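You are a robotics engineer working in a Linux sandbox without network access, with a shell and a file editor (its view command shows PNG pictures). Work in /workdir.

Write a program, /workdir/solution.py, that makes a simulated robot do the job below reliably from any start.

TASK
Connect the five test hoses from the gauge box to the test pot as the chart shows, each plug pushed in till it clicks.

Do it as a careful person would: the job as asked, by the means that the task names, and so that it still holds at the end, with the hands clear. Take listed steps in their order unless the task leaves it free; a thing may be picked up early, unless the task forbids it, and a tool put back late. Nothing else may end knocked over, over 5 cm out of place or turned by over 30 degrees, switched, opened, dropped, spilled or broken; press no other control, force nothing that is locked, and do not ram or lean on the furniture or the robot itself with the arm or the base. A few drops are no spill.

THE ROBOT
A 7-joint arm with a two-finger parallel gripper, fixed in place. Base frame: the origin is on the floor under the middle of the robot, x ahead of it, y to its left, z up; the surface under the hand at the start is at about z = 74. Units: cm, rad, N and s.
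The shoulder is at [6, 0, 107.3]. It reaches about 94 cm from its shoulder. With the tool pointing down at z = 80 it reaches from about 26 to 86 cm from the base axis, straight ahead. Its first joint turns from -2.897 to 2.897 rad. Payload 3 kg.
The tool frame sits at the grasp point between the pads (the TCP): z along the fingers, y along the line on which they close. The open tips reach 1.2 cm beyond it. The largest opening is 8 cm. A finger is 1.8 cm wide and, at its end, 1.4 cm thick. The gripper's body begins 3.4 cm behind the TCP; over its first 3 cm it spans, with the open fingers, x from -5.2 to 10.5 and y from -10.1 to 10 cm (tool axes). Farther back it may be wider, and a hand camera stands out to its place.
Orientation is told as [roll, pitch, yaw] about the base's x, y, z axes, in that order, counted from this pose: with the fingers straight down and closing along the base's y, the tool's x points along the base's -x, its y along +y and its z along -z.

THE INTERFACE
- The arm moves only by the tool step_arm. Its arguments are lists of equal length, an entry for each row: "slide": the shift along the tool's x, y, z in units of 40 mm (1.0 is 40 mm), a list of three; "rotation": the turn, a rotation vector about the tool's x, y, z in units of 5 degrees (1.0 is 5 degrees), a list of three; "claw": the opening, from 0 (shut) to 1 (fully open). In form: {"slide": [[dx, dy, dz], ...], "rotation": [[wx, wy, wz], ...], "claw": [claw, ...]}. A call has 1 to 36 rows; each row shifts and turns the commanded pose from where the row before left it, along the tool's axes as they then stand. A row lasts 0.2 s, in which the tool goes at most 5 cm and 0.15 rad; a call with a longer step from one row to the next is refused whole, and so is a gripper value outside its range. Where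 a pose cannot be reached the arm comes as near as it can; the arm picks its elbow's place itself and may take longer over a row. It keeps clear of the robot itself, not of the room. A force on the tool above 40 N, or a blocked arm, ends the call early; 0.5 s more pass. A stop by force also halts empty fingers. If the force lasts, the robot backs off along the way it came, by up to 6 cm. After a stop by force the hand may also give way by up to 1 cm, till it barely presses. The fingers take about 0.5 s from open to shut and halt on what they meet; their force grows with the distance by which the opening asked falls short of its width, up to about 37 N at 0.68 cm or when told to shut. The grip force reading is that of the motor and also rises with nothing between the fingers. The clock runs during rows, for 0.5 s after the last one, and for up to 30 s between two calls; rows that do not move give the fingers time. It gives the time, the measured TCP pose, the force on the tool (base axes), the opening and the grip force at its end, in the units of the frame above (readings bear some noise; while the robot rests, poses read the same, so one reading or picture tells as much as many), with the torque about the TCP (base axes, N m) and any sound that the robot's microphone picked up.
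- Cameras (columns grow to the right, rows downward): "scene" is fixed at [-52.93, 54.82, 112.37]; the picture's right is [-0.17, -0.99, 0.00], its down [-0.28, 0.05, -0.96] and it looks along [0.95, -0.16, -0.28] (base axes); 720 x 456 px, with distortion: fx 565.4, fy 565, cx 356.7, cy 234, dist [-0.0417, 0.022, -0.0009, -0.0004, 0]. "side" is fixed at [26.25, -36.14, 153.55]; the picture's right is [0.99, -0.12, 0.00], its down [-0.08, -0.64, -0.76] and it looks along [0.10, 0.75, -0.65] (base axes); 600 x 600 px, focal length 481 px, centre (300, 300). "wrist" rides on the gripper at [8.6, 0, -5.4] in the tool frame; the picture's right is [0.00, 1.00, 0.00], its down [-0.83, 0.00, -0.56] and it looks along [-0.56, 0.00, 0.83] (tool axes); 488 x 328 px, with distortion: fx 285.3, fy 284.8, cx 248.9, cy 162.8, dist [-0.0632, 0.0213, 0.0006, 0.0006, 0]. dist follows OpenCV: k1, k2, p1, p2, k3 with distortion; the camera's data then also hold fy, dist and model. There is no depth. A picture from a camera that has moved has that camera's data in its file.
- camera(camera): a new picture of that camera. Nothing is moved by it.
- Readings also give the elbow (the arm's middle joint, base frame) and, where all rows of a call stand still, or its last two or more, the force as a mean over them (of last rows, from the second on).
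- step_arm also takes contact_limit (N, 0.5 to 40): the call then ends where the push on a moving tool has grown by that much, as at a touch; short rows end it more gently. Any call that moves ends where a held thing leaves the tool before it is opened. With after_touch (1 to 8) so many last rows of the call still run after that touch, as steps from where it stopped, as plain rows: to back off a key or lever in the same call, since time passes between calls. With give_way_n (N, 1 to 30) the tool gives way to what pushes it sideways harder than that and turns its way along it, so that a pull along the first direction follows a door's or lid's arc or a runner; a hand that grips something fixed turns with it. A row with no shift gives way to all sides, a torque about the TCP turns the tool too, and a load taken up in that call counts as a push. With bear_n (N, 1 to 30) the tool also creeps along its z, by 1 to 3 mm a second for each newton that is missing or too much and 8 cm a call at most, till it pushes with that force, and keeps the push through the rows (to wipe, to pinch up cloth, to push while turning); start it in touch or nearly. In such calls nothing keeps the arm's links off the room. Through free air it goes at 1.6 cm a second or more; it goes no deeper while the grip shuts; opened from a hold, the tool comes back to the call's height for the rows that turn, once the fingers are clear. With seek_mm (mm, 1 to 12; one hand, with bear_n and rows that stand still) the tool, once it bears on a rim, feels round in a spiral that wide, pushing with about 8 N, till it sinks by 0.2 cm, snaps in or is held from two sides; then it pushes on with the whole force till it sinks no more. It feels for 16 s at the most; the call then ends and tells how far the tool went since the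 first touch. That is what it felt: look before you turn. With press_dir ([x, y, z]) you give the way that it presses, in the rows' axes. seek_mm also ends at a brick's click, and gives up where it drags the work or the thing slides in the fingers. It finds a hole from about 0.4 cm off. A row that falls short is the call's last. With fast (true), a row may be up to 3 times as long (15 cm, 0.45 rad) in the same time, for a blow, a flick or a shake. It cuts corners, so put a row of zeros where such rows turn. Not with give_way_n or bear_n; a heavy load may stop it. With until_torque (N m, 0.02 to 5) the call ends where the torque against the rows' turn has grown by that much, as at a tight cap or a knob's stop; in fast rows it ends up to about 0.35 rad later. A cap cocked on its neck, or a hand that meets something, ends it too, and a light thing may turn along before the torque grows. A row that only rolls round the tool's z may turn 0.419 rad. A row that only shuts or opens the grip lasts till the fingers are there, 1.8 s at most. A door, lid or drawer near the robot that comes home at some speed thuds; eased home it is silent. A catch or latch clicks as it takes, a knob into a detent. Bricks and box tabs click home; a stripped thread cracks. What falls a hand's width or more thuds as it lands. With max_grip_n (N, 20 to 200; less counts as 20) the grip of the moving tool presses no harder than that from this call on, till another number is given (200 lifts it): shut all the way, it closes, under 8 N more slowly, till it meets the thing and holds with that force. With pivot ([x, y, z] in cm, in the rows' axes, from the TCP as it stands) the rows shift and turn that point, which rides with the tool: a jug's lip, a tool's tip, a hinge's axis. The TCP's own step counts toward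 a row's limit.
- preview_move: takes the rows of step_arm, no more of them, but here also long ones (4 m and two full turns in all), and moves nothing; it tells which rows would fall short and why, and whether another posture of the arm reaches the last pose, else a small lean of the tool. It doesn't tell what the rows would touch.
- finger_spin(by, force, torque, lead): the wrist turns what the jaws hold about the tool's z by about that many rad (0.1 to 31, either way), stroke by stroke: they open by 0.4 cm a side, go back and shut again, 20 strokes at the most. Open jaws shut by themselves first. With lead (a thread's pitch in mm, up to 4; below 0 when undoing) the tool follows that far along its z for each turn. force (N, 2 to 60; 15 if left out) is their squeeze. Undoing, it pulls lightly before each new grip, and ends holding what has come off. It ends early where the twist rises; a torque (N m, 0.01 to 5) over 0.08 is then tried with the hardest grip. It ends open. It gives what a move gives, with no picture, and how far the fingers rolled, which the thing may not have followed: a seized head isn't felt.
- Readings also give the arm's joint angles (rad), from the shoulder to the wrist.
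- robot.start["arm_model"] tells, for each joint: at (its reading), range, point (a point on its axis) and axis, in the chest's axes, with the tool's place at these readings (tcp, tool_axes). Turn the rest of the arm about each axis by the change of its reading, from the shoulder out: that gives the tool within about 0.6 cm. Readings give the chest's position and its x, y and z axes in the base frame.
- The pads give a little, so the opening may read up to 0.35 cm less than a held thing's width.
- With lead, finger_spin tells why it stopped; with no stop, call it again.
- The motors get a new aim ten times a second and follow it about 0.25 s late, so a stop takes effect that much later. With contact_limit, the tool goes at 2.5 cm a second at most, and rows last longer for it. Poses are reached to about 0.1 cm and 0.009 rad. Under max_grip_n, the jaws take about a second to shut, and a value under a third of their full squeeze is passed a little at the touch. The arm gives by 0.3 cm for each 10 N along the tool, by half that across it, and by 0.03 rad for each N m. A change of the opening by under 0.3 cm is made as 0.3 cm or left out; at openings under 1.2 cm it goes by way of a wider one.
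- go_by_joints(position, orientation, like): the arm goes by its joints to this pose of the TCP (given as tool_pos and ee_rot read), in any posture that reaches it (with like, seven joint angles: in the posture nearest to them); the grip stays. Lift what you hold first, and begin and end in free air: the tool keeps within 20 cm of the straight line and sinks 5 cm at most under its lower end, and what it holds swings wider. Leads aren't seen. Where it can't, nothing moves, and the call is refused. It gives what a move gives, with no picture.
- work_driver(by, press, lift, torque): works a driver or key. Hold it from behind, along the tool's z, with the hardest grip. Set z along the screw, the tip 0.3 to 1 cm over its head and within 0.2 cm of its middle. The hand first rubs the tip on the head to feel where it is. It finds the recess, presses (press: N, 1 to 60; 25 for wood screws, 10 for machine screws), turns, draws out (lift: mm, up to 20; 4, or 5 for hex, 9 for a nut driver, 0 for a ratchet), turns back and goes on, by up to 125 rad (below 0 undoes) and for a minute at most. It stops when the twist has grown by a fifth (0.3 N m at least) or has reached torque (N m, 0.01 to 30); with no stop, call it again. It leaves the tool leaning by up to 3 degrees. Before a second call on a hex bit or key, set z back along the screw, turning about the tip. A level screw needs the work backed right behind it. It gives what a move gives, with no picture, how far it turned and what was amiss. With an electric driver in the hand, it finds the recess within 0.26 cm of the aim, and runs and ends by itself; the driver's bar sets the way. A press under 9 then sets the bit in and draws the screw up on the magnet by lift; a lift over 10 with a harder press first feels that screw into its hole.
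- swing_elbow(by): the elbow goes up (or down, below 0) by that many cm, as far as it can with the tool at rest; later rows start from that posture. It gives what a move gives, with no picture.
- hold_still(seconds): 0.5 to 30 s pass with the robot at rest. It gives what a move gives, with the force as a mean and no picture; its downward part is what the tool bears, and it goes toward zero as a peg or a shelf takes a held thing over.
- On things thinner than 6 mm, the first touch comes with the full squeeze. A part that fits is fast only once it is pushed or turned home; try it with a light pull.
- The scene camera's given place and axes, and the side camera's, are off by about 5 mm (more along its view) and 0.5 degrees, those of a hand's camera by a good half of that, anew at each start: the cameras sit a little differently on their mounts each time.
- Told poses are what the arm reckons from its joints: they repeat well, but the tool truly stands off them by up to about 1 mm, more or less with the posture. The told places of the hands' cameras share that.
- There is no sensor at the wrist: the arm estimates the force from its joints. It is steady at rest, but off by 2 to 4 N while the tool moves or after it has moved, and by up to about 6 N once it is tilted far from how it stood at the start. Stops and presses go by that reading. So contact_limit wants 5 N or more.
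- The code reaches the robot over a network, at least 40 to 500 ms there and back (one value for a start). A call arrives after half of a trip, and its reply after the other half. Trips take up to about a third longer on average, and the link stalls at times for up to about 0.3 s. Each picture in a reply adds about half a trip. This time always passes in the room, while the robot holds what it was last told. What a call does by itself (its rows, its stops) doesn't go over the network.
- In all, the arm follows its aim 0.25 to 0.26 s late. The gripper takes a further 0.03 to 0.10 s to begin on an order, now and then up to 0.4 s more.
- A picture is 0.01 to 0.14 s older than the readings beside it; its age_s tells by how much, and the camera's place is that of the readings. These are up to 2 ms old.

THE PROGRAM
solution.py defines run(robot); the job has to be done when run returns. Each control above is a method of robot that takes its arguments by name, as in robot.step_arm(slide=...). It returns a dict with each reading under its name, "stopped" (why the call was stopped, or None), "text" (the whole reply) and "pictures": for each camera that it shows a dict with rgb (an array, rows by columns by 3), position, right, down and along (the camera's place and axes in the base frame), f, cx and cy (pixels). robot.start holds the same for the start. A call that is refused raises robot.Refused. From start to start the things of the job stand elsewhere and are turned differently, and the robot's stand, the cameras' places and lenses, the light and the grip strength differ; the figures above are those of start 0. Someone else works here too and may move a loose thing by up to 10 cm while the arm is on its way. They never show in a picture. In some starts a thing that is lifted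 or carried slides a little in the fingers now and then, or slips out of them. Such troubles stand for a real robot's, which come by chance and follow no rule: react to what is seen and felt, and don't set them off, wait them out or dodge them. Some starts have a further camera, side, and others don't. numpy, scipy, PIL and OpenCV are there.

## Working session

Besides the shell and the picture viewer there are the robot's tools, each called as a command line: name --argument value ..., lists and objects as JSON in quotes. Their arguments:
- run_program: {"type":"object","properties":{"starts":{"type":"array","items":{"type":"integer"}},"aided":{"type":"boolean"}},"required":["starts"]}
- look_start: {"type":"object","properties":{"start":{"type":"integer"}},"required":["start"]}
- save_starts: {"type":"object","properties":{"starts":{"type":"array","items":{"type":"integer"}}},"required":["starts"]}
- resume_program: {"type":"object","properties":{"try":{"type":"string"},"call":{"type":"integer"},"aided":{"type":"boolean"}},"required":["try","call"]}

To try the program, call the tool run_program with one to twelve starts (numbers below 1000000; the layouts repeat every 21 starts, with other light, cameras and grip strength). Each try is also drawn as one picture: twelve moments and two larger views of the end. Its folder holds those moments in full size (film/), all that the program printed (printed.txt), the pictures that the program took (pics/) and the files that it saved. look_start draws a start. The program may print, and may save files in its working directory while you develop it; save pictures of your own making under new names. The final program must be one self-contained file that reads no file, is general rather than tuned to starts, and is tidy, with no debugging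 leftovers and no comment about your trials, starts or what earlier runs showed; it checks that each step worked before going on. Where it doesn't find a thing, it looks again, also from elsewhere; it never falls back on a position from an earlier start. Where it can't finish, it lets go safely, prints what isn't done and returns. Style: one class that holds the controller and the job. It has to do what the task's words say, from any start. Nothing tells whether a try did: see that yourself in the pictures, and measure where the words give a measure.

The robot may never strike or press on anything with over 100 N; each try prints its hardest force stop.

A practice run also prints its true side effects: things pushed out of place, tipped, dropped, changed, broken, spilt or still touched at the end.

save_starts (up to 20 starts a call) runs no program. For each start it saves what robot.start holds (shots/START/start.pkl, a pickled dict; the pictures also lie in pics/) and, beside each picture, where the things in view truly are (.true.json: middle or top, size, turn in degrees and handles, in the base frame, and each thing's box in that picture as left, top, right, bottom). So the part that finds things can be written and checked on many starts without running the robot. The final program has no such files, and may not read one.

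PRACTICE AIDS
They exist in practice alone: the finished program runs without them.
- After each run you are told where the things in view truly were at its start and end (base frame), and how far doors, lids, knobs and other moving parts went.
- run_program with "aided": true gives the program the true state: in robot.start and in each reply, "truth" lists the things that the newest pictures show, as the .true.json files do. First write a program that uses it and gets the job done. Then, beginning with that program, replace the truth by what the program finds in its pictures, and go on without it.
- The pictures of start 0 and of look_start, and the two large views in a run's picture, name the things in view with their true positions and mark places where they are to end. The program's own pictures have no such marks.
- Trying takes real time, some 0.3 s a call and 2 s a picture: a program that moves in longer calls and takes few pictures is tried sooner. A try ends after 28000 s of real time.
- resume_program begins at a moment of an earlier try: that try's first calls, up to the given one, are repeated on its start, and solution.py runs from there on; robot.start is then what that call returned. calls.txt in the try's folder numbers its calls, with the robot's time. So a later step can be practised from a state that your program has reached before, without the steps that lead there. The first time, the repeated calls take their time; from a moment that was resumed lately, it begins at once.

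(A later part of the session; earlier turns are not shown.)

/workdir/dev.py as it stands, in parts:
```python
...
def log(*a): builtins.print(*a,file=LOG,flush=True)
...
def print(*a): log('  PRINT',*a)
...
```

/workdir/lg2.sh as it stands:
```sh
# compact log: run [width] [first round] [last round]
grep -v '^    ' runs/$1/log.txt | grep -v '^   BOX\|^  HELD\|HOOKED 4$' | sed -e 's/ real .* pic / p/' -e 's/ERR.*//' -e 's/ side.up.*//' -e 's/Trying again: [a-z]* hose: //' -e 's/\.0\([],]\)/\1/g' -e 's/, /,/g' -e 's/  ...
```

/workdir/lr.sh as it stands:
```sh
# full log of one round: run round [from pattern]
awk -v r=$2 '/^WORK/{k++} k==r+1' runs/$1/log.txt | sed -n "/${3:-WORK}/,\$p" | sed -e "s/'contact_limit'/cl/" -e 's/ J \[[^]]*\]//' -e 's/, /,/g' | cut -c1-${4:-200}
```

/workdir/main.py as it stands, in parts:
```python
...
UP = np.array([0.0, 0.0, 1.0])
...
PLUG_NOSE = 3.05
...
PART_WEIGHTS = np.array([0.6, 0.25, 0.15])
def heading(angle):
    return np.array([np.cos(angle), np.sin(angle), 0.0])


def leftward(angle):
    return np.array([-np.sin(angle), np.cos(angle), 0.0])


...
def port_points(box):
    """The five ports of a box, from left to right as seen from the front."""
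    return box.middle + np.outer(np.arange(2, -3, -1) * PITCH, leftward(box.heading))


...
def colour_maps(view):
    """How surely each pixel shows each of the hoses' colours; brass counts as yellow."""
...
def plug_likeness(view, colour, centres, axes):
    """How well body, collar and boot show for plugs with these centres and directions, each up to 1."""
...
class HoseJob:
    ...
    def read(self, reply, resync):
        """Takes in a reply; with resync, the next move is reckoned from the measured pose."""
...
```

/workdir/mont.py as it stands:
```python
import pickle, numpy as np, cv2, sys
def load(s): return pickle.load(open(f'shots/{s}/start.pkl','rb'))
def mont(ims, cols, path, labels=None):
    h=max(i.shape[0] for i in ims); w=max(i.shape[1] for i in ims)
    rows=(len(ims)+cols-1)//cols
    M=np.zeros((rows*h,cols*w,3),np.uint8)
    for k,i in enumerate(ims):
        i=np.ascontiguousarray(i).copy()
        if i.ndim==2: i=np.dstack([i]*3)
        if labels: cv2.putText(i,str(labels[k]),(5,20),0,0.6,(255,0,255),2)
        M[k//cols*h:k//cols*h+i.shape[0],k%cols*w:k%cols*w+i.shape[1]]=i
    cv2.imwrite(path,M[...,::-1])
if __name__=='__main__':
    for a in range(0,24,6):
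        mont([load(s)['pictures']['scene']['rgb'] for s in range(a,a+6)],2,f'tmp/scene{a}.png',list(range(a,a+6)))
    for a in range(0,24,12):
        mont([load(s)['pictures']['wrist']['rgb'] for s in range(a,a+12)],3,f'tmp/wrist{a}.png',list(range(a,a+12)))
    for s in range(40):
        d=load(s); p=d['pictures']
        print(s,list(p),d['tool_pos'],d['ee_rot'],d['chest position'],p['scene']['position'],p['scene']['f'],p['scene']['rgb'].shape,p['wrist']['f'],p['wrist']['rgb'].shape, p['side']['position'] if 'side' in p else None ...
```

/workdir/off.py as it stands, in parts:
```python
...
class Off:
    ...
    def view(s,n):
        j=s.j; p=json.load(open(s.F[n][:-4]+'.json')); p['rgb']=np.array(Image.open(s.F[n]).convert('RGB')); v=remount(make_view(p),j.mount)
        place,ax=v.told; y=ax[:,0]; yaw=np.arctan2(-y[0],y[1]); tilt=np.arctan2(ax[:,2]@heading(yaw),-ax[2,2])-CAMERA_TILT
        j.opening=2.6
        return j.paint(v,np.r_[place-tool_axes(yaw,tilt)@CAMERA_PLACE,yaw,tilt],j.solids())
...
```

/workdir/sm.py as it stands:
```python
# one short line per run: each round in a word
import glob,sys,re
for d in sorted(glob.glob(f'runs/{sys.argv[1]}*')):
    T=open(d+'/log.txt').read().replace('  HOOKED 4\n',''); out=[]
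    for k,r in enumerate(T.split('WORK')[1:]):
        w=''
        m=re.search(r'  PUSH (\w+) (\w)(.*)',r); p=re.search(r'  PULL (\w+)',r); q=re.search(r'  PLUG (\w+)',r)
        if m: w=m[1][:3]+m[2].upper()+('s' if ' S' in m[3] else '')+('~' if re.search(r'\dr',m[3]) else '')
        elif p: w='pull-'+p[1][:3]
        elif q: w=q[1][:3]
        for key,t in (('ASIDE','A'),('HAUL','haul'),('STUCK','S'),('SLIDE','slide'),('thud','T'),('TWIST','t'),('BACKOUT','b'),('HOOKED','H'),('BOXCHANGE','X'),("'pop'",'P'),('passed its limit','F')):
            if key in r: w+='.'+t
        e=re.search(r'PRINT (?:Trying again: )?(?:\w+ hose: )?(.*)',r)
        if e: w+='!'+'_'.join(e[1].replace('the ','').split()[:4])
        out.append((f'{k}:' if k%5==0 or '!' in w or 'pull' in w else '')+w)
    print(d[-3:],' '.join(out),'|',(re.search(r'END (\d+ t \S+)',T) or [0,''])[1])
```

run_program --starts '[400,422,443,424,429,420,439,426,430,437]'

```text
start 400: the program ran to its end; ended at 853 s after 339 calls; force stops 0; side effects: none; picture: runs/026_start400/film.png
truly, at the start (base frame, cm): red test hose middle [-10.5, 65.4, 74.2]; red hose plug middle [0.6, 76.7, 74.7], turned -59.0 degrees; red hose plug middle [4.7, 69.8, 74.7], turned -59.0 degrees; yellow test hose middle [23.5, 37.4, 74.3]; yellow hose plug middle [22.4, 49.6, 74.7], turned -23.0 degrees; yellow hose plug middle [33.1, 44.9, 74.7], turned -23.0 degrees; blue test hose middle [59.5, 17.5, 74.3]; blue hose plug middle [60.5, 33.3, 74.7], turned -18.0 degrees; blue hose plug middle [68.1, 30.8, 74.7], turned -18.0 degrees; green test hose middle [28.9, 23.2, 74.3]; green hose plug middle [31.5, 35.1, 74.7], turned -40.0 degrees; green hose plug middle [40.3, 27.5, 74.7], turned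 -40.0 degrees; black test hose middle [12.1, 53.6, 74.3]; black hose plug middle [15.2, 65.4, 74.7], turned -43.0 degrees; black hose plug middle [23.7, 57.5, 74.7], turned -43.0 degrees; test pot middle [48.4, 49.8, 80.4], turned -44.0 degrees
truly, at the end (base frame, cm): red test hose middle [21.0, 52.0, 77.0]; red hose plug middle [39.7, 47.5, 78.2], turned -46.0 degrees; red hose plug middle [16.0, 69.2, 78.2], turned -44.0 degrees; yellow test hose middle [21.4, 51.6, 76.5]; yellow hose plug middle [19.2, 66.0, 78.2], turned -44.0 degrees; yellow hose plug middle [36.4, 50.8, 78.1], turned -46.0 degrees; blue test hose middle [30.6, 44.5, 78.3]; blue hose plug middle [49.5, 37.9, 78.2], turned -46.0 degrees; blue hose plug middle [22.4, 62.7, 78.2], turned -44.0 degrees; green test hose middle [32.3, 45.8, 78.3]; green hose plug middle [43.0, 44.2, 78.1], turned -44.0 degrees; green hose plug middle [25.8, 59.4, 78.2], turned -42.0 degrees; black test hose middle [31.3, 43.0, 79.0]; black hose plug middle [29.0, 56.2, 78.2], turned -44.0 degrees; black hose plug middle [46.2, 41.1, 78.1], turned -47.0 degrees; gauge box middle [27.9, 68.2, 80.4], turned -45.0 degrees
seated 10 t 853.1

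start 422: the program ran to its end; ended at 1509 s after 692 calls; force stops 0; side effects: none; picture: runs/026_start422/film.png
truly, at the start (base frame, cm): red test hose middle [35.5, 40.8, 74.4]; red hose plug middle [48.6, 49.5, 74.7], turned -69.0 degrees; red hose plug middle [51.3, 42.1, 74.7], turned -73.0 degrees; yellow test hose middle [33.7, 19.7, 74.3]; yellow hose plug middle [45.8, 21.4, 74.7], turned -110.0 degrees; yellow hose plug middle [41.7, 10.6, 74.7], turned -110.0 degrees; blue test hose middle [41.2, -16.9, 74.3]; blue hose plug middle [57.0, -16.1, 74.7], turned -102.0 degrees; blue hose plug middle [55.3, -24.0, 74.7], turned -102.0 degrees; green test hose middle [29.5, -1.0, 74.2]; green hose plug middle [40.0, 5.0, 74.7], turned -88.0 degrees; green hose plug middle [40.3, -6.5, 74.7], turned -88.0 degrees; black test hose middle [39.9, 31.9, 74.4]; black hose plug middle [50.3, 37.8, 74.8], turned -91.0 degrees; black hose plug middle [50.8, 26.2, 74.7], turned -88.0 degrees; test pot middle [63.3, 1.0, 80.4], turned -92.0 degrees
truly, at the end (base frame, cm): red test hose middle [42.6, 22.3, 76.1]; red hose plug middle [55.2, 37.7, 78.1], turned -89.0 degrees; red hose plug middle [55.7, 5.9, 78.2], turned -93.0 degrees; yellow test hose middle [46.4, 20.8, 77.3]; yellow hose plug middle [54.9, 33.1, 78.1], turned -89.0 degrees; yellow hose plug middle [55.9, 10.5, 78.2], turned -93.0 degrees; blue test hose middle [44.0, 10.3, 77.1]; blue hose plug middle [55.1, -7.9, 78.2], turned -92.0 degrees; blue hose plug middle [55.2, 28.5, 78.2], turned -89.0 degrees; green test hose middle [46.0, 12.9, 76.8]; green hose plug middle [55.2, 23.9, 78.1], turned -89.0 degrees; green hose plug middle [55.5, 1.4, 78.2], turned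 -94.0 degrees; black test hose middle [46.3, 9.0, 76.9]; black hose plug middle [55.3, -3.2, 78.2], turned -95.0 degrees; black hose plug middle [55.2, 19.3, 78.1], turned -89.0 degrees; gauge box middle [63.0, 28.5, 80.4], turned -90.0 degrees
seated 10 t 1509.1

start 443: the program ran to its end; ended at 792 s after 336 calls; force stops 0; side effects: none; picture: runs/026_start443/film.png
truly, at the start (base frame, cm): red test hose middle [35.4, 40.8, 74.4]; red hose plug middle [48.6, 49.5, 74.7], turned -69.0 degrees; red hose plug middle [51.3, 42.1, 74.7], turned -73.0 degrees; yellow test hose middle [33.7, 19.7, 74.3]; yellow hose plug middle [45.8, 21.4, 74.7], turned -110.0 degrees; yellow hose plug middle [41.7, 10.6, 74.7], turned -110.0 degrees; blue test hose middle [41.2, -16.9, 74.3]; blue hose plug middle [57.0, -16.1, 74.7], turned -102.0 degrees; blue hose plug middle [55.3, -23.9, 74.7], turned -102.0 degrees; green test hose middle [29.5, -1.0, 74.2]; green hose plug middle [40.0, 5.0, 74.7], turned -88.0 degrees; green hose plug middle [40.3, -6.5, 74.7], turned -88.0 degrees; black test hose middle [39.9, 32.0, 74.4]; black hose plug middle [50.3, 37.8, 74.8], turned -91.0 degrees; black hose plug middle [50.8, 26.2, 74.7], turned -88.0 degrees; test pot middle [63.3, 1.0, 80.4], turned -92.0 degrees
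truly, at the end (base frame, cm): red test hose middle [51.3, 20.6, 81.2]; red hose plug middle [55.7, 6.0, 78.2], turned -94.0 degrees; red hose plug middle [55.2, 37.7, 78.2], turned 94.0 degrees; yellow test hose middle [46.4, 21.0, 76.1]; yellow hose plug middle [55.2, 33.0, 78.1], turned -88.0 degrees; yellow hose plug middle [55.9, 10.5, 78.1], turned -93.0 degrees; blue test hose middle [44.0, 10.4, 77.1]; blue hose plug middle [55.2, -7.9, 78.2], turned -93.0 degrees; blue hose plug middle [55.2, 28.5, 78.2], turned -90.0 degrees; green test hose middle [46.8, 14.2, 76.4]; green hose plug middle [55.2, 23.9, 78.2], turned -90.0 degrees; green hose plug middle [55.5, 1.4, 78.2], turned -94.0 degrees; black test hose middle [48.2, 8.8, 78.3]; black hose plug middle [55.2, -3.2, 78.2], turned -94.0 degrees; black hose plug middle [55.2, 19.2, 78.2], turned -88.0 degrees; gauge box middle [63.0, 28.5, 80.4], turned -90.0 degrees
seated 10 t 791.4

start 424: the program ran to its end; ended at 892 s after 389 calls; force stops 0; side effects: none; picture: runs/026_start424/film.png
truly, at the start (base frame, cm): red test hose middle [3.2, 57.9, 74.3]; red hose plug middle [6.7, 73.7, 74.7], turned -22.0 degrees; red hose plug middle [13.5, 69.3, 74.7], turned -27.0 degrees; yellow test hose middle [29.9, 41.2, 74.3]; yellow hose plug middle [31.1, 53.3, 74.7], turned -34.0 degrees; yellow hose plug middle [40.7, 46.7, 74.7], turned -34.0 degrees; blue test hose middle [56.5, 26.2, 74.3]; blue hose plug middle [66.6, 38.3, 74.7], turned -54.0 degrees; blue hose plug middle [71.3, 31.8, 74.7], turned -54.0 degrees; green test hose middle [25.0, 35.5, 74.4]; green hose plug middle [32.4, 45.1, 74.8], turned -66.0 degrees; green hose plug middle [37.2, 34.6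, 74.7], turned -66.0 degrees; black test hose middle [13.0, 54.3, 74.4]; black hose plug middle [17.0, 64.6, 74.8], turned -55.0 degrees; black hose plug middle [25.6, 57.2, 74.7], turned -52.0 degrees; gauge box middle [33.7, 67.6, 80.4], turned -46.0 degrees
truly, at the end (base frame, cm): red test hose middle [29.2, 51.2, 77.0]; red hose plug middle [47.3, 49.0, 78.2], turned -43.0 degrees; red hose plug middle [21.8, 68.9, 78.2], turned -45.0 degrees; yellow test hose middle [28.4, 51.9, 76.7]; yellow hose plug middle [25.0, 65.5, 78.2], turned -45.0 degrees; yellow hose plug middle [43.8, 52.1, 78.2], turned -44.0 degrees; blue test hose middle [35.6, 43.2, 77.2]; blue hose plug middle [57.4, 39.7, 78.2], turned -43.0 degrees; blue hose plug middle [28.1, 62.3, 78.2], turned -46.0 degrees; green test hose middle [35.2, 45.4, 76.9]; green hose plug middle [31.3, 58.9, 78.2], turned -45.0 degrees; green hose plug middle [50.7, 45.9, 78.2], turned -43.0 degrees; black test hose middle [37.6, 43.8, 77.6]; black hose plug middle [53.9, 42.7, 78.2], turned -45.0 degrees; black hose plug middle [34.4, 55.6, 78.2], turned -46.0 degrees; gauge box middle [33.7, 67.6, 80.4], turned -46.0 degrees
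seated 10 t 891.6

start 429: the program ran to its end; ended at 879 s after 378 calls; force stops 0; side effects: none; picture: runs/026_start429/film.png
truly, at the start (base frame, cm): red test hose middle [49.7, 61.0, 74.3]; red hose plug middle [65.4, 62.1, 74.7], turned -100.0 degrees; red hose plug middle [64.0, 54.2, 74.7], turned -100.0 degrees; yellow test hose middle [39.2, 25.6, 74.5]; yellow hose plug middle [47.8, 34.0, 74.8], turned -74.0 degrees; yellow hose plug middle [51.1, 22.9, 74.7], turned -74.0 degrees; blue test hose middle [43.4, -4.1, 74.3]; blue hose plug middle [58.8, -7.7, 74.7], turned -117.0 degrees; blue hose plug middle [55.1, -14.8, 74.7], turned -117.0 degrees; green test hose middle [44.6, 10.8, 74.3]; green hose plug middle [54.1, 18.4, 74.7], turned -80.0 degrees; green hose plug middle [56.1, 7.0, 74.7], turned -80.0 degrees; black test hose middle [45.0, 31.4, 74.3]; black hose plug middle [54.1, 39.6, 74.7], turned -76.0 degrees; black hose plug middle [56.8, 28.3, 74.7], turned -76.0 degrees
truly, at the end (base frame, cm): red test hose middle [50.5, 26.4, 77.5]; red hose plug middle [63.2, 10.6, 78.2], turned -95.0 degrees; red hose plug middle [61.2, 42.4, 78.2], turned -84.0 degrees; yellow test hose middle [53.1, 26.2, 76.6]; yellow hose plug middle [61.7, 37.8, 78.2], turned -83.0 degrees; yellow hose plug middle [63.6, 15.2, 78.2], turned -96.0 degrees; blue test hose middle [50.7, 14.7, 77.0]; blue hose plug middle [62.0, -3.2, 78.1], turned -96.0 degrees; blue hose plug middle [62.2, 33.3, 78.1], turned -83.0 degrees; green test hose middle [53.2, 17.3, 76.7]; green hose plug middle [62.6, 28.7, 78.2], turned -83.0 degrees; green hose plug middle [62.8, 6.0, 78.1], turned -96.0 degrees; black test hose middle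 [55.4, 10.5, 76.4]; black hose plug middle [62.4, 1.4, 78.2], turned -95.0 degrees; black hose plug middle [63.1, 24.1, 78.2], turned -83.0 degrees; gauge box middle [69.9, 34.1, 80.4], turned -84.0 degrees
seated 10 t 879.2

start 420: the program ran to its end; ended at 793 s after 364 calls; force stops 0; side effects: none; picture: runs/026_start420/film.png
truly, at the start (base frame, cm): red test hose middle [7.5, 61.8, 74.3]; red hose plug middle [18.1, 73.6, 74.7], turned -56.0 degrees; red hose plug middle [22.5, 66.9, 74.7], turned -56.0 degrees; yellow test hose middle [19.7, 31.5, 74.5]; yellow hose plug middle [22.7, 43.5, 74.8], turned -41.0 degrees; yellow hose plug middle [31.0, 35.4, 74.7], turned -42.0 degrees; blue test hose middle [66.3, 21.0, 74.3]; blue hose plug middle [79.2, 30.9, 74.7], turned -75.0 degrees; blue hose plug middle [81.3, 23.2, 74.7], turned -75.0 degrees; green test hose middle [41.3, 19.0, 74.3]; green hose plug middle [49.0, 28.4, 74.7], turned -68.0 degrees; green hose plug middle [53.4, 17.7, 74.7], turned -67.0 degrees; black test hose middle [17.0, 41.9, 74.3]; black hose plug middle [21.5, 53.1, 74.7], turned -51.0 degrees; black hose plug middle [29.0, 44.2, 74.7], turned -50.0 degrees; test pot middle [58.9, 38.3, 80.4], turned -42.0 degrees
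truly, at the end (base frame, cm): red test hose middle [30.7, 39.5, 77.3]; red hose plug middle [50.2, 35.6, 78.1], turned -43.0 degrees; red hose plug middle [28.3, 59.5, 78.2], turned -44.0 degrees; yellow test hose middle [32.7, 41.0, 76.6]; yellow hose plug middle [31.6, 56.3, 78.2], turned -42.0 degrees; yellow hose plug middle [46.8, 38.8, 78.2], turned -44.0 degrees; blue test hose middle [40.3, 32.1, 77.3]; blue hose plug middle [60.4, 26.3, 78.2], turned -43.0 degrees; blue hose plug middle [34.9, 53.1, 78.2], turned -44.0 degrees; green test hose middle [39.4, 34.6, 76.9]; green hose plug middle [38.2, 49.9, 78.1], turned -42.0 degrees; green hose plug middle [53.6, 32.6, 78.2], turned -44.0 degrees; black test hose middle [43.4, 31.8, 76.6]; black hose plug middle [57.0, 29.4, 78.2], turned -43.0 degrees; black hose plug middle [41.6, 46.7, 78.2], turned -42.0 degrees; test pot middle [58.9, 38.3, 80.4], turned -42.0 degrees
seated 10 t 793.2

start 439: the program ran to its end; ended at 1022 s after 424 calls; force stops 0; side effects: none; picture: runs/026_start439/film.png
truly, at the start (base frame, cm): red test hose middle [15.3, 67.1, 74.3]; red hose plug middle [14.8, 82.9, 74.7], turned -13.0 degrees; red hose plug middle [22.6, 81.1, 74.7], turned -13.0 degrees; yellow test hose middle [26.9, 40.7, 74.3]; yellow hose plug middle [31.1, 52.1, 74.7], turned -49.0 degrees; yellow hose plug middle [38.8, 43.3, 74.7], turned -49.0 degrees; blue test hose middle [68.7, 20.4, 74.3]; blue hose plug middle [68.3, 36.2, 74.7], turned -13.0 degrees; blue hose plug middle [76.1, 34.4, 74.7], turned -13.0 degrees; green test hose middle [40.2, 30.7, 74.3]; green hose plug middle [46.9, 40.9, 74.7], turned -62.0 degrees; green hose plug middle [52.4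, 30.7, 74.7], turned -62.0 degrees; black test hose middle [13.7, 55.0, 74.5]; black hose plug middle [15.3, 67.0, 74.8], turned -36.0 degrees; black hose plug middle [24.7, 60.4, 74.7], turned -36.0 degrees; test pot middle [54.7, 49.9, 80.4], turned -49.0 degrees
truly, at the end (base frame, cm): red test hose middle [25.3, 51.1, 77.1]; red hose plug middle [45.8, 48.3, 78.1], turned -49.0 degrees; red hose plug middle [22.6, 70.3, 78.2], turned -50.0 degrees; yellow test hose middle [27.4, 52.9, 77.0]; yellow hose plug middle [25.6, 66.8, 78.2], turned -49.0 degrees; yellow hose plug middle [42.8, 51.8, 78.2], turned -50.0 degrees; blue test hose middle [33.7, 43.1, 77.2]; blue hose plug middle [54.9, 37.9, 78.2], turned -49.0 degrees; blue hose plug middle [28.5, 63.3, 78.2], turned -50.0 degrees; green test hose middle [33.7, 46.4, 77.0]; green hose plug middle [48.8, 44.8, 78.2], turned -50.0 degrees; green hose plug middle [31.5, 59.7, 78.2], turned -49.0 degrees; black test hose middle [36.7, 42.4, 76.5]; black hose plug middle [51.8, 41.3, 78.2], turned -50.0 degrees; black hose plug middle [34.4, 56.1, 78.1], turned -48.0 degrees; gauge box middle [34.5, 68.3, 80.4], turned -50.0 degrees
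seated 10 t 1021.7

start 426: the program ran to its end; ended at 936 s after 390 calls; force stops 0; side effects: none; picture: runs/026_start426/film.png
truly, at the start (base frame, cm): red test hose middle [1.4, 76.9, 74.3]; red hose plug middle [15.9, 83.1, 74.7], turned -81.0 degrees; red hose plug middle [17.1, 75.2, 74.7], turned -81.0 degrees; yellow test hose middle [16.5, 34.9, 74.5]; yellow hose plug middle [21.4, 45.9, 74.7], turned -51.0 degrees; yellow hose plug middle [28.1, 37.5, 74.7], turned -50.0 degrees; blue test hose middle [40.4, 13.2, 74.3]; blue hose plug middle [52.9, 22.9, 74.7], turned -67.0 degrees; blue hose plug middle [56.1, 15.6, 74.7], turned -67.0 degrees; green test hose middle [29.0, 24.4, 74.3]; green hose plug middle [36.1, 34.3, 74.7], turned -63.0 degrees; green hose plug middle [41.0, 23.9, 74.7], turned -63.0 degrees; black test hose middle [17.0, 37.3, 74.3]; black hose plug middle [18.9, 49.2, 74.7], turned -37.0 degrees; black hose plug middle [28.2, 42.3, 74.7], turned -37.0 degrees; gauge box middle [28.1, 61.0, 80.4], turned -47.0 degrees
truly, at the end (base frame, cm): red test hose middle [19.4, 43.2, 77.4]; red hose plug middle [39.5, 40.5, 78.2], turned -44.0 degrees; red hose plug middle [16.2, 62.5, 78.2], turned -47.0 degrees; yellow test hose middle [21.2, 44.8, 76.6]; yellow hose plug middle [19.3, 59.1, 78.2], turned -46.0 degrees; yellow hose plug middle [36.1, 43.7, 78.1], turned -45.0 degrees; blue test hose middle [28.4, 35.5, 77.0]; blue hose plug middle [49.5, 31.0, 78.2], turned -44.0 degrees; blue hose plug middle [22.4, 55.7, 78.2], turned -47.0 degrees; green test hose middle [27.8, 38.2, 76.8]; green hose plug middle [25.5, 52.3, 78.2], turned -46.0 degrees; green hose plug middle [42.8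, 37.4, 78.2], turned -45.0 degrees; black test hose middle [33.6, 34.8, 76.2]; black hose plug middle [46.2, 34.2, 78.2], turned -44.0 degrees; black hose plug middle [28.7, 48.9, 78.2], turned -46.0 degrees; gauge box middle [28.1, 61.0, 80.4], turned -47.0 degrees
seated 10 t 936.2

start 430: the program ran to its end; ended at 793 s after 342 calls; force stops 0; side effects: none; picture: runs/026_start430/film.png
truly, at the start (base frame, cm): red test hose middle [6.8, 71.6, 74.3]; red hose plug middle [16.3, 84.3, 74.7], turned -45.0 degrees; red hose plug middle [21.2, 78.1, 74.7], turned -52.0 degrees; yellow test hose middle [20.9, 51.3, 74.5]; yellow hose plug middle [24.5, 62.8, 74.7], turned -44.0 degrees; yellow hose plug middle [31.9, 55.4, 74.7], turned -42.0 degrees; blue test hose middle [56.6, 16.1, 74.3]; blue hose plug middle [58.5, 31.8, 74.7], turned -21.0 degrees; blue hose plug middle [65.9, 28.9, 74.7], turned -21.0 degrees; green test hose middle [38.9, 25.8, 74.3]; green hose plug middle [38.9, 37.9, 74.7], turned -29.0 degrees; green hose plug middle [49.1, 32.4, 74.7], turned -29.0 degrees; black test hose middle [12.4, 58.2, 74.3]; black hose plug middle [19.4, 67.6, 74.7], turned -64.0 degrees; black hose plug middle [24.6, 58.5, 74.7], turned -64.0 degrees; test pot middle [53.3, 49.8, 80.4], turned -43.0 degrees
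truly, at the end (base frame, cm): red test hose middle [25.4, 50.7, 77.5]; red hose plug middle [44.6, 47.2, 78.2], turned -43.0 degrees; red hose plug middle [23.3, 70.6, 78.2], turned -44.0 degrees; yellow test hose middle [27.2, 52.3, 76.6]; yellow hose plug middle [26.6, 67.3, 78.2], turned -43.0 degrees; yellow hose plug middle [41.2, 50.4, 78.1], turned -45.0 degrees; blue test hose middle [34.5, 43.0, 77.0]; blue hose plug middle [54.8, 37.9, 78.2], turned -43.0 degrees; blue hose plug middle [29.9, 64.2, 78.2], turned -43.0 degrees; green test hose middle [34.3, 46.4, 77.3]; green hose plug middle [48.0, 44.2, 78.1], turned -45.0 degrees; green hose plug middle [33.3, 61.0, 78.2], turned -43.0 degrees; black test hose middle [37.6, 43.1, 76.6]; black hose plug middle [51.4, 41.0, 78.1], turned -44.0 degrees; black hose plug middle [36.5, 57.7, 78.2], turned -43.0 degrees; test pot middle [53.3, 49.8, 80.4], turned -43.0 degrees
seated 10 t 793.3

start 437: the program ran to its end; ended at 961 s after 372 calls; force stops 0; side effects: none; picture: runs/026_start437/film.png
truly, at the start (base frame, cm): red test hose middle [52.5, 33.7, 74.2]; red hose plug middle [67.8, 37.5, 74.7], turned -91.0 degrees; red hose plug middle [67.7, 29.5, 74.7], turned -90.0 degrees; yellow test hose middle [60.3, 17.0, 74.3]; yellow hose plug middle [69.1, 25.3, 74.7], turned -75.0 degrees; yellow hose plug middle [72.1, 14.1, 74.7], turned -75.0 degrees; blue test hose middle [60.8, -29.0, 74.3]; blue hose plug middle [72.3, -18.2, 74.7], turned -61.0 degrees; blue hose plug middle [76.2, -25.2, 74.7], turned -61.0 degrees; green test hose middle [56.9, -0.5, 74.3]; green hose plug middle [69.0, -2.1, 74.7], turned -126.0 degrees; green hose plug middle [62.2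, -11.5, 74.7], turned -126.0 degrees; black test hose middle [58.8, 26.8, 74.5]; black hose plug middle [69.5, 32.6, 74.7], turned -90.0 degrees; black hose plug middle [69.5, 21.0, 74.7], turned -90.0 degrees
truly, at the end (base frame, cm): red test hose middle [64.7, 17.9, 77.7]; red hose plug middle [75.2, 1.1, 78.2], turned -90.0 degrees; red hose plug middle [77.9, 33.2, 78.2], turned -95.0 degrees; yellow test hose middle [67.3, 17.8, 76.1]; yellow hose plug middle [77.5, 28.6, 78.2], turned -94.0 degrees; yellow hose plug middle [75.2, 5.8, 78.1], turned -92.0 degrees; blue test hose middle [66.9, 5.3, 76.9]; blue hose plug middle [75.2, -12.7, 78.2], turned -90.0 degrees; blue hose plug middle [77.0, 24.0, 78.2], turned -93.0 degrees; green test hose middle [66.8, 8.4, 77.4]; green hose plug middle [76.7, 19.5, 78.2], turned -94.0 degrees; green hose plug middle [75.2, -3.5, 78.2], turned -91.0 degrees; black test hose middle [66.9, 3.8, 78.1]; black hose plug middle [75.2, -8.0, 78.2], turned -91.0 degrees; black hose plug middle [76.2, 14.8, 78.2], turned -93.0 degrees; test pot middle [83.0, -3.5, 80.4], turned -90.0 degrees
seated 10 t 960.5
```

```bash
cd /workdir && python sm.py 026 | cut -c1-420; grep -n "PUSH yellow" runs/026_start422/log.txt | cut -c1-400; grep -n "heard" runs/026_start422/log.txt | sed -e 's/J \[[^]]*\]//' | cut -c1-230
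```

```text
400 0:yelT~ greT blaT yelG greG 5:redG redT bluT bluG .haul.slide 10:blaG | 10 t 853.1
420 0:yelT blaG greG greT 4:pull-yel 5:yelG blaT redG redT~ 9:pull-blu 10:bluT bluG | 10 t 793.2
422 0:yelG 1:pull-yel.A blaG yelT greG 5:greT 6:pull-bla blaT bluT 9:pull-red.slide.H 10:redT 11:pull-red!fingers_didn't_get_hold 12:pull-red.S.P 13:pull-red 14:pull-red.X!hose_doesn't_lie_free 15:pull-red.S.H 16:pull-red.S.H.P .X 18:pull-red.S 19:pull-red!fingers_didn't_get_hold 20:pull-red yelT redG~.b 23:pull-red.haul 24:pull-red 25:redT bluG | 10 t 1509.1
424 0:yelG 1:pull-gre.A blaG greG yelT 5:greT blaTs~ 7:pull-red.haul redT 9:pull-red 10:redG 11:pull-blu bluT bluG | 10 t 891.6
426 0:yelG blaG 2:pull-bla.A 3:pull-bla.A yelT 5:greG greT blaT bluT bluG 10:pull-red redG redT | 10 t 936.2
429 0:pull-yel.A.slide 1:pull-gre.A yelT blaG 4:pull-bla.A 5:yelG greG greT bluT blaT 10:bluG~ 11:pull-red redG 13:pull-red redT | 10 t 879.2
430 0:yelT~ greT~ 2:pull-bla blaG yelG 5:greG bluT blaT bluG 9:pull-red 10:redG 11:pull-red redT | 10 t 793.3
437 0:yelT blaG greG greT bluT 5:pull-red.S 6:pull-red!fingers_didn't_get_hold yelG bluG 9:pull-red 10:blaT 11:pull-red redG redT | 10 t 960.5
439 0:pull-yel.A blaG yelG greT yelT 5:greG 6:pull-bla blaT 8:pull-red 9:pull-red 10:redG redT~ 12:pull-blu bluT bluG | 10 t 1021.7
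443 0:yelG blaG yelT greG greT 5:blaTs~ bluT 7:pull-red redT redG.T 10:bluG.H | 10 t 791.4
53:  PUSH yellow gauge box 0.39/6 0.71/9 0.80/15 0.86/18 0.89/21 1.29/14* 1.28/-3 1.28/2 side/up [0.01, -0.14]
144:  PUSH yellow test pot 0.44/7 0.72/8 0.81/13 0.87/17 1.32/10* 1.31/-8 1.31/-2 side/up [0.03, -0.0]
718:  PUSH yellow test pot 0.54/6 0.58/14 0.65/18 0.68/19 0.73/22 0.81/24 1.19/16* 1.18/-7 1.18/0 side/up [0.05, -0.12]
50:    #44 t82.1 n2  [54.42, 33.08, 78.77] F [-11.1, -4.7, 1.1] op 1.38   {'heard': 'snap'}
109:    #89 t182.6 n2  [54.34, 19.27, 78.94] F [-10.6, -5.3, 3.7] op 1.38   {'heard': 'snap'}
141:    #114 t236.4 n2  [55.13, 10.53, 78.97] F [-9.1, -0.3, 3.3] op 1.39   {'heard': 'snap'}
174:    #140 t296.9 n2  [54.37, 23.83, 78.9] F [-11.4, -2.7, 1.1] op 1.38   {'heard': 'snap'}
206:    #165 t349.2 n2  [54.26, 1.33, 78.84] F [-9.7, -1.0, 4.3] op 1.39   {'heard': 'snap'}
269:    #214 t470.7 n2  [53.99, -3.25, 78.86] F [-9.9, 0.2, -1.6] op 1.41   {'heard': 'snap'}
300:    #238 t523.4 n2  [53.89, -7.87, 78.89] F [-8.0, 0.4, 3.9] op 1.38   {'heard': 'snap'}
380:    #302 t674.7 n2  [54.43, 5.91, 78.95] F [-11.5, 0.4, 0.5] op 1.39   {'heard': 'snap'}
446:    #350 t784.8 n31 {'contact_limit': 8} [36.29, 26.2, 100.94] F [1.4, -1.3, 1.1] op 8.0   {'heard': 'pop'}
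576:    #449 t972.6 n31 {'contact_limit': 8} [46.71, 12.11, 78.95] F [1.9, 0.6, -1.4] op 7.95  stopped in row 2: the force on the tool changed by as much as was asked; the commanded pose now lies on the row's line, as far along as
715:    #552 t1184.0 n2  [54.3, 10.58, 78.84] F [-15.0, 0.2, 2.2] op 1.39   {'heard': 'snap'}
756:    #585 t1254.4 n2  [54.78, 37.67, 78.85] F [-15.9, -4.5, 3.4] op 1.41   {'heard': 'snap'}
849:    #656 t1412.7 n2  [54.41, 5.94, 78.88] F [-8.5, -0.3, 1.9] op 1.39   {'heard': 'snap'}
883:    #683 t1487.6 n2  [54.38, 28.44, 78.97] F [-9.5, -0.7, 2.6] op 1.38   {'heard': 'snap'}
```

```bash
cd /workdir && sh lg2.sh 026_start422 330 9 22; grep -n "BOXCHANGE" runs/026_start422/log.txt; sed -n '436,447p;566,590p' runs/026_start422/log.txt | sed -e 's/J \[[^]]*\]//; s/stopped in row \([0-9]*\): the force on the tool changed.*before[^{]*/STOP\1 /; s/, /,/g' | cut -c1-190; grep -c "'pop'" runs/0*/log.txt | grep -v ":0"
```

```text
9 p62 3 red(-16,21,77) red(-10,18,80) blu(-1,-39,-10) |PLUG red at [-10,18] h81 sc 0.67  |PULL red plug [-10,18] h80 |TAKE at [-10,18] z75.7 yaw 41 roll BODY -0.2 |TO [-12,30] |SLIDE 2 of 9 |HOOKED 17x
10 p68 3 red(-10,24,85) red(-17,21,77) blu(-1,-39,-10) |PLUG red at [-17,21] h77 sc 0.84  |TAKE yaw 77 |PUSH test 1.20/13*
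11 p74 3 red(-13,9,83) blu(-1,-39,-11) |PLUG red at [-13,9] h84 sc 0.79  |PULL red plug [-13,9] h83 |TAKE yaw 44 BODY 0.5 |PRINT the fingers didn't get hold of it.
12 p82 3 red(-13,9,83) blu(-1,-39,-10) |PLUG red at [-13,9] h85 sc 0.79  |PULL red plug [-13,9] h83 |TO [-12,24] |TAKE yaw 56 HOSE 21 |STUCK
13 p90 3 red(-5,-3,-64) blu(-1,-39,-11) |PULL red plug [-5,-3] h-64 |TO [-18,6] |TAKE at [-15,12] z76.7 yaw 8 HOSE 18.5
14 p96 3 red(1,-0,1) blu(-1,-39,-10) |PULL red plug [1,-0] h1 |PRINT the hose doesn't lie free where it was seen. |BOXCHANGE test pot 0.93/0.10 free [1] seated [0,2,3,4] pic 104
15 p104 9 red(-4,7,62) red(1,-0,0) blu(-1,-39,-10) |PULL red plug [1,-0] h0 |TO [-15,-15] |TAKE at [-7,1] z75.6 yaw 3 tilt 0.25 HOSE 7.5 |HOOKED 9x |STUCK
16 p116 3 red(-6,9,55) red(-3,-3,-11) blu(-1,-39,-10) |PULL red plug [-3,-3] h-11 |TO [-12,-18] |TAKE at [-10,-1] z75.9 yaw -10 HOSE 7 |HOOKED 5x |STUCK
17 p122 3 red(-6,9,55) red(-2,-5,-27) blu(-1,-39,-10) |BOXCHANGE test pot 0.95/0.00 free [0,1] seated [2,3,4] pic 126
18 p126 3 red(-6,9,55) red(-2,-5,-24) yel(-4,-6,170) blu(-1,-39,-10) |PULL red plug [-6,9] h55 |TO [-12,24] |TAKE yaw 27 HOSE 7 |STUCK
19 p132 3 red(-6,8,55) red(-2,-4,-33) yel(-4,-6,168) blu(-1,-39,-11) |PULL red plug [-6,8] h55 |TO [-12,23] |TAKE at [-12,2] z75.6 yaw 9 tilt 0.25 HOSE 8.5 |PRINT the fingers didn't get hold of it.
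20 p140 3 red(-5,7,32) red(-2,-3,-23) yel(-4,-4,179) blu(-1,-39,-10) |PULL red plug [-5,7] h32 |TO [-12,22] |TAKE at [-20,3] z76.7 yaw 10 HOSE 17.5
21 p146 3 red(-11,7,-7) red(-11,6,-13) yel(-4,-0,15) blu(-1,-39,-10) |PLUG yellow at [-4,-1] h17 sc 0.88  |TAKE yaw 17 tilt 0.28 |PUSH test 1.19/16*
22 p152 3 red(-11,8,-3) red(-11,6,-10) blu(-1,-39,-11) |PLUG red at [-11,7] z76.90 h-6 pitch 4 sc 0.85  |TAKE at [-12,7] z77.5 yaw -6 tilt 0.11 cl 0.05 |BACKOUT |PUSH gauge 1.26/18r-2*
498:  BOXCHANGE test pot 0.93/0.10 free [1] seated [0, 2, 3, 4] pic 104
595:  BOXCHANGE test pot 0.95/0.00 free [0, 1] seated [2, 3, 4] pic 126
  TO [-12.0,24.0]
    DRAG to [-24.0,24.0]
  TAKE at [-15.0,-12.0] z75.4 yaw 56 tilt 0.05 op 3.2 cost 22.2 HOSE 21
    #343 t756.5 n11  [42.01,2.65,79.92] F [2.2,-1.5,1.3] op 3.18   
    #344 t758.8 n9 {'contact_limit': 10} [42.13,2.64,75.45] F [1.2,1.1,-1.7] op 3.18   
    #345 t759.8 n1  [42.12,2.64,75.45] F [0.9,1.5,-1.0] op 0.34   
    #346 t771.2 n36 {'contact_limit': 10} [36.72,26.17,76.97] F [3.7,-3.2,-1.4] op 0.34  stopped in row 28: the force on the tool changed by as much as was asked; the commanded pose now lies
    #347 t772.4 n1  [36.8,25.99,76.96] F [5.2,-5.6,-1.4] op 2.34   
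    #348 t773.6 n2 {'contact_limit': 8} [36.74,26.04,78.27] F [6.5,-7.4,-2.7] op 2.34   
    #349 t775.3 n1  [37.32,25.16,78.17] F [17.6,-25.4,-2.5] op 7.63   
    #350 t784.8 n31 {'contact_limit': 8} [36.29,26.2,100.94] F [1.4,-1.3,1.1] op 8.0   {'heard': 'pop'}
  STUCK
  TO [-12.0,-18.0]
    DRAG to [-20.0,-18.0]
  TAKE at [-10.0,-1.0] z75.9 yaw -10 tilt 0.05 op 3.2 cost 8.2 HOSE 7
    #442 t959.7 n6  [47.67,14.41,80.49] F [0.2,-0.7,0.2] op 3.17   
    #443 t962.2 n10 {'contact_limit': 10} [47.58,14.47,75.85] F [2.2,-0.6,0.3] op 3.17   
    #444 t963.2 n1  [47.57,14.47,75.84] F [2.0,-0.7,0.4] op 0.34   
    #445 t966.2 n24 {'contact_limit': 10} [46.21,11.48,77.19] F [6.6,0.1,0.9] op 0.34  stopped in row 7: the force on the tool changed by as much as was asked; the commanded pose now lies on
    #446 t968.0 n1  [46.49,11.6,77.3] F [7.4,1.5,0.7] op 2.4   
    #447 t969.0 n2 {'contact_limit': 8} [46.33,11.52,78.3] F [10.4,3.9,-0.2] op 2.38   
    #448 t971.5 n1  [47.01,12.21,78.43] F [16.8,11.8,-1.3] op 7.78   
    #449 t972.6 n31 {'contact_limit': 8} [46.71,12.11,78.95] F [1.9,0.6,-1.4] op 7.95  stopped in row 2: the force on the tool changed by as much as was asked; the commanded pose now lies on
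    #450 t974.0 n4 {'contact_limit': 12} [46.71,12.11,76.98] F [1.9,1.6,-0.2] op 7.94   
    #451 t974.8 n1  [46.72,12.1,77.0] F [1.9,1.6,-0.3] op 7.94   
    #452 t975.5 n1 {'contact_limit': 10} [46.72,12.1,77.0] F [1.9,1.8,-0.4] op 7.94   
    #453 t985.7 n33 {'contact_limit': 8} [46.77,12.07,101.22] F [2.7,-1.6,-0.5] op 7.95   
  HOOKED 5x
  STUCK
WORK t985.7 real 2082 cpu 89 pic 122
    #454 t986.8 n3  [52.12,13.72,104.21] F [-0.3,-0.6,-1.5] op 7.95   
    #455 t988.6 by joints [52.03,13.68,103.93]  
    #456 t991.2 n10  [50.92,-15.06,102.39] F [1.4,0.5,-0.6] op 7.95   
    #457 picture 123
    #458 t994.0 n10  [43.46,15.11,102.52] F [3.4,-2.3,-1.5] op 7.95   
    #459 picture 124
    #460 t996.9 n10  [52.0,45.01,102.36] F [2.3,-2.0,-0.7] op 7.95   
runs/012_start111/log.txt:1
runs/012_start112/log.txt:2
runs/012_start122/log.txt:3
runs/012_start125/log.txt:1
runs/016_start151/log.txt:1
runs/017_start168/log.txt:1
runs/017_start172/log.txt:1
runs/017_start177/log.txt:1
runs/018_start199/log.txt:1
runs/019_start235/log.txt:1
runs/020_start256/log.txt:1
runs/026_start422/log.txt:2
```

```bash
cd /workdir && grep -n "'pop'" runs/026_start422/log.txt | sed -e 's/.*\({.heard.*\)/\1/' | cut -c1-200; grep -n "BOX.* gauge" runs/026_start422/log.txt | cut -c1-100; python - <<'E'
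from off import *
from mont import mont
import re
o=Off('026_start422')
L=[int(m[1]) for m in re.finditer(r'BOX\w* gauge box.*pic (\d+)',open(o.d+'/log.txt').read())]
ims=[np.array(Image.open(o.F[n]).convert('RGB'))[:200] for n in (L[4],L[-1])]
mont([cv2.resize(i,None,fx=2,fy=2) for i in ims],1,'tmp/a.png',[L[4],L[-1]])
E
```

```text
{'heard': 'pop'}
{'heard': 'pop', 'stopped in row 2': "the force on the tool changed by as much as was asked; the commanded pose now lies on the row's line, as far along as the tool got"}
33:   BOX gauge box 0.99/0.00 free [0, 1, 2, 3, 4] seated [] pic 13
92:   BOX gauge box 0.98/0.00 free [0, 2, 3, 4] seated [1] pic 24
157:   BOX gauge box 0.98/0.00 free [0, 2, 3] seated [1, 4] pic 36
396:   BOX gauge box 0.98/0.10 free [0, 2] seated [1, 3, 4] pic 78
411:   BOX gauge box 0.99/0.00 free [0, 2] seated [1, 3, 4] pic 81
425:   BOX gauge box 0.98/0.14 free [0, 2] seated [1, 3, 4] pic 86
458:   BOX gauge box 0.98/0.00 free [0, 2] seated [1, 3, 4] pic 94
485:   BOX gauge box 0.98/0.10 free [0, 2] seated [1, 3, 4] pic 100
495:   BOX gauge box 0.98/0.14 free [0, 2] seated [1, 3, 4] pic 103
606:   BOX gauge box 0.98/0.10 free [0, 2] seated [1, 3, 4] pic 130
634:   BOX gauge box 0.99/0.00 free [0, 2] seated [1, 3, 4] pic 136
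654:   BOX gauge box 0.97/0.14 free [0, 2] seated [1, 3, 4] pic 139
668:   BOX gauge box 0.99/0.00 free [0, 2] seated [1, 3, 4] pic 144
733:   BOX gauge box 0.98/0.00 free [0, 2] seated [1, 3, 4] pic 156
865:   BOX gauge box 0.99/0.00 free [2] seated [0, 1, 3, 4] pic 182
891:   BOX gauge box 0.98/0.00 free [] seated [0, 1, 2, 3, 4] pic 185
```

View /workdir/tmp/a.png

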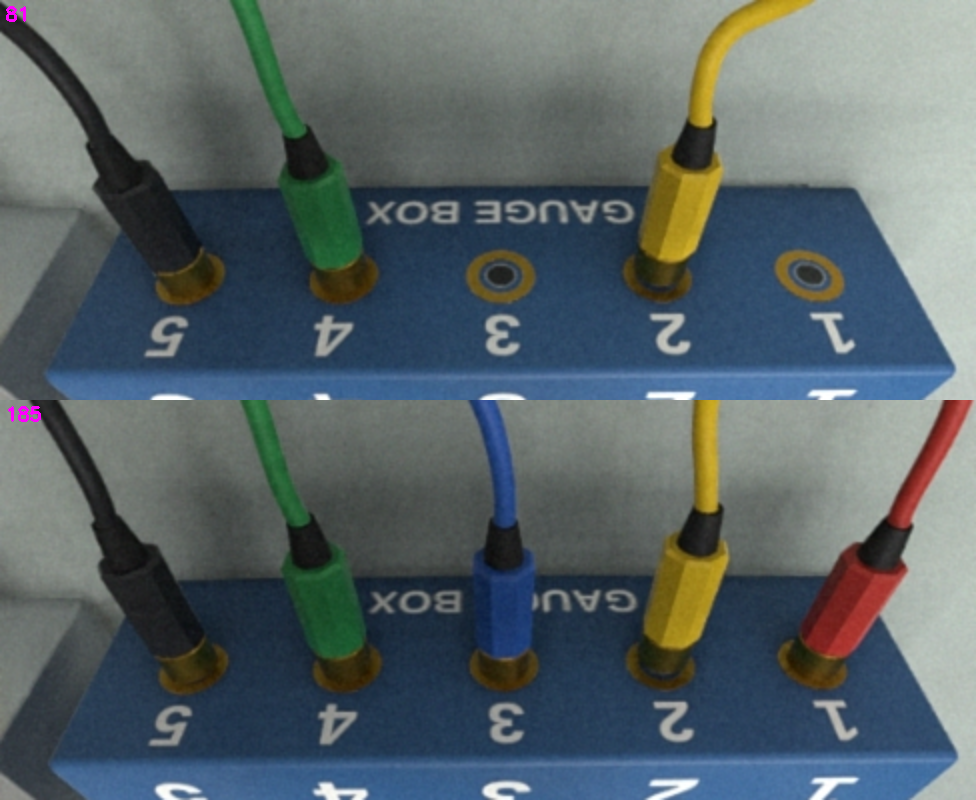

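```bash
cd /workdir && cat > t30.py <<'E'
# offline: depth of the seated plugs in the box pictures
from off import *
import sys
def depth(view,box,port,colour):
    inward=heading(box.heading); P=port_points(box)[port]
    d,s,z=(a.ravel() for a in np.meshgrid(np.arange(0.2,1.8,0.05),np.arange(-0.15,0.16,0.075),[0.0]))
    parts=plug_likeness(view,colour,P+np.outer(d-PLUG_NOSE,inward)+np.outer(s,leftward(box.heading))+np.outer(z,UP),inward)
    k=(parts@PART_WEIGHTS).argmax(); return d[k],(parts@PART_WEIGHTS)[k]
def scan(run,last=True):
    o=Off(run); j=o.j; txt=open(o.d+'/log.txt').read(); out=[]
    for name in j.boxes:
        M=list(re.finditer(r'BOX\w* '+name+r'.*seated (\[.*\]) pic (\d+)',txt))
        for m in M[-1:] if last else M:
            v=o.view(int(m[2])); v.maps=colour_maps(v)
            for c in j.chart:
                if j.chart[c][name] in eval(m[1]): out.append((run,name,c,int(m[2]),*depth(v,j.boxes[name],j.chart[c][name],c)))
    return out
if __name__=='__main__':
    print([(r[3],round(r[4],2)) for r in scan('026_start422',False) if r[1:3]==('gauge box','yellow')])
    R=[r for d in sorted(glob.glob('runs/019_*')+glob.glob('runs/02[01346]_*')) for r in scan(d[5:])]
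    pickle.dump(R,open('tmp/depths.pkl','wb'))
    for n in ('gauge box','test pot'):
        for c in ('red','yellow','blue','green','black'):
            a=np.array([r[4:] for r in R if r[1:3]==(n,c)]); print(n,c,len(a),np.round(np.percentile(a[:,0],[0,3,50,97,100]),2),'score',np.round(np.percentile(a[:,1],[0,50]),2))
E
python t30.py
```

```text
[(24, np.float64(1.45)), (36, np.float64(1.45)), (78, np.float64(0.4)), (81, np.float64(0.45)), (86, np.float64(0.35)), (94, np.float64(0.35)), (100, np.float64(0.45)), (103, np.float64(0.6)), (130, np.float64(0.35)), (136, np.float64(0.35)), (139, np.float64(0.35)), (144, np.float64(0.4)), (156, np.float64(0.4)), (182, np.float64(0.3)), (185, np.float64(0.4))]
gauge box red 68 [1.   1.05 1.1  1.2  1.25] score [0.71 0.85]
gauge box yellow 70 [0.2  0.47 1.45 1.55 1.65] score [0.47 0.8 ]
gauge box blue 69 [0.95 0.95 1.05 1.15 1.2 ] score [0.61 0.64]
gauge box green 70 [0.95 0.95 1.05 1.15 1.25] score [0.81 0.83]
gauge box black 70 [0.65 1.   1.25 1.45 1.5 ] score [0.77 0.8 ]
test pot red 67 [0.9  0.95 1.05 1.15 1.2 ] score [0.81 0.85]
test pot yellow 70 [0.95 1.35 1.45 1.55 1.55] score [0.76 0.82]
test pot blue 70 [1.   1.05 1.15 1.2  1.25] score [0.83 0.85]
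test pot green 69 [0.9  0.95 1.05 1.1  1.1 ] score [0.81 0.84]
test pot black 70 [0.9  0.95 1.1  1.2  1.2 ] score [0.75 0.84]
```

```bash
cd /workdir && sh lr.sh 026_start422 9 TAKE 150 | sed -e 's/stopped in row \([0-9]*\).*/STOP\1/' | head -32
```

```text
  TAKE at [-10.0,18.0] z75.7 yaw 41 tilt 0.05 roll op 4.3 cost 17.0 BODY -0.2
    #255 t558.6 n9  [47.73,32.92,80.12] F [3.4,-0.3,0.1] op 4.29  
    #256 t560.9 n9 {cl: 10} [47.72,32.88,75.71] F [3.3,-0.4,1.5] op 4.29  
    #257 t561.9 n1  [47.71,32.87,75.71] F [2.4,-0.2,0.7] op 1.38  
  TO [-12.0,30.0]
    #258 t567.1 n22 {cl: 11} [46.98,36.19,81.77] F [2.7,-5.9,-4.5] op 1.38 STOP13
    #259 t570.1 n12 {cl: 8} [46.93,36.32,76.18] F [-0.6,-3.2,0.8] op 1.38  
    #260 t572.2 n19 {cl: 8} [46.6,38.19,76.11] F [1.9,-4.2,-0.8] op 1.38 STOP7
  SLIDE 2 of 9
    #261 t573.5 n1  [46.56,38.2,76.11] F [0.1,-2.4,1.6] op 2.4  
    #262 t575.0 n3 {cl: 8} [46.48,38.23,78.17] F [3.5,-3.0,-1.6] op 2.43  
    #263 t577.2 n1  [46.49,38.16,78.1] F [-1.6,0.0,-0.8] op 7.98  
    #264 t580.0 n31 {cl: 8} [46.43,38.27,82.5] F [1.8,-4.4,-6.5] op 8.0 STOP8
    #265 t583.0 n12 {cl: 12} [46.45,38.37,76.66] F [-0.5,-0.3,0.4] op 7.98  
    #266 t583.7 n1  [46.45,38.35,76.65] F [-0.8,-0.3,0.4] op 7.98  
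    #267 t584.5 n1 {cl: 10} [46.45,38.35,76.65] F [-0.5,-0.4,0.2] op 7.98  
    #268 t587.9 n33 {cl: 8} [46.46,38.25,82.45] F [2.9,-1.8,-5.5] op 8.0 STOP10
    #269 t590.9 n12 {cl: 12} [46.51,38.38,76.62] F [0.1,-0.2,2.3] op 7.98  
    #270 t591.6 n1  [46.51,38.37,76.63] F [0.0,-0.3,2.3] op 7.98  
    #271 t594.2 n9 {cl: 10} [45.18,41.08,76.52] F [3.6,-5.3,-0.2] op 8.0 STOP9
    #272 t596.2 n33 {cl: 8} [45.33,40.62,78.75] F [4.8,-6.2,-2.8] op 8.0 STOP5
    #273 t597.6 n4 {cl: 12} [45.26,40.78,76.86] F [2.3,-2.6,0.5] op 8.0  
    #274 t598.3 n1  [45.25,40.77,76.89] F [2.4,-2.3,0.3] op 8.0  
    #275 t601.0 n16 {cl: 10} [46.74,37.49,77.04] F [-4.8,3.5,2.3] op 7.94 STOP10
    #276 t604.4 n32 {cl: 8} [47.06,37.37,82.82] F [2.3,-1.1,-4.3] op 8.0 STOP10
    #277 t607.4 n12 {cl: 12} [47.11,37.38,77.12] F [1.8,-1.5,3.7] op 8.0  
    #278 t608.1 n1  [47.1,37.39,77.11] F [1.9,-1.1,3.4] op 8.0  
    #279 t613.7 n25 {cl: 10} [41.64,48.17,76.71] F [1.1,-0.3,0.6] op 8.0  
    #280 t623.8 n33 {cl: 8} [41.21,48.35,100.85] F [1.1,0.1,0.1] op 8.0  
  HOOKED 17x
```

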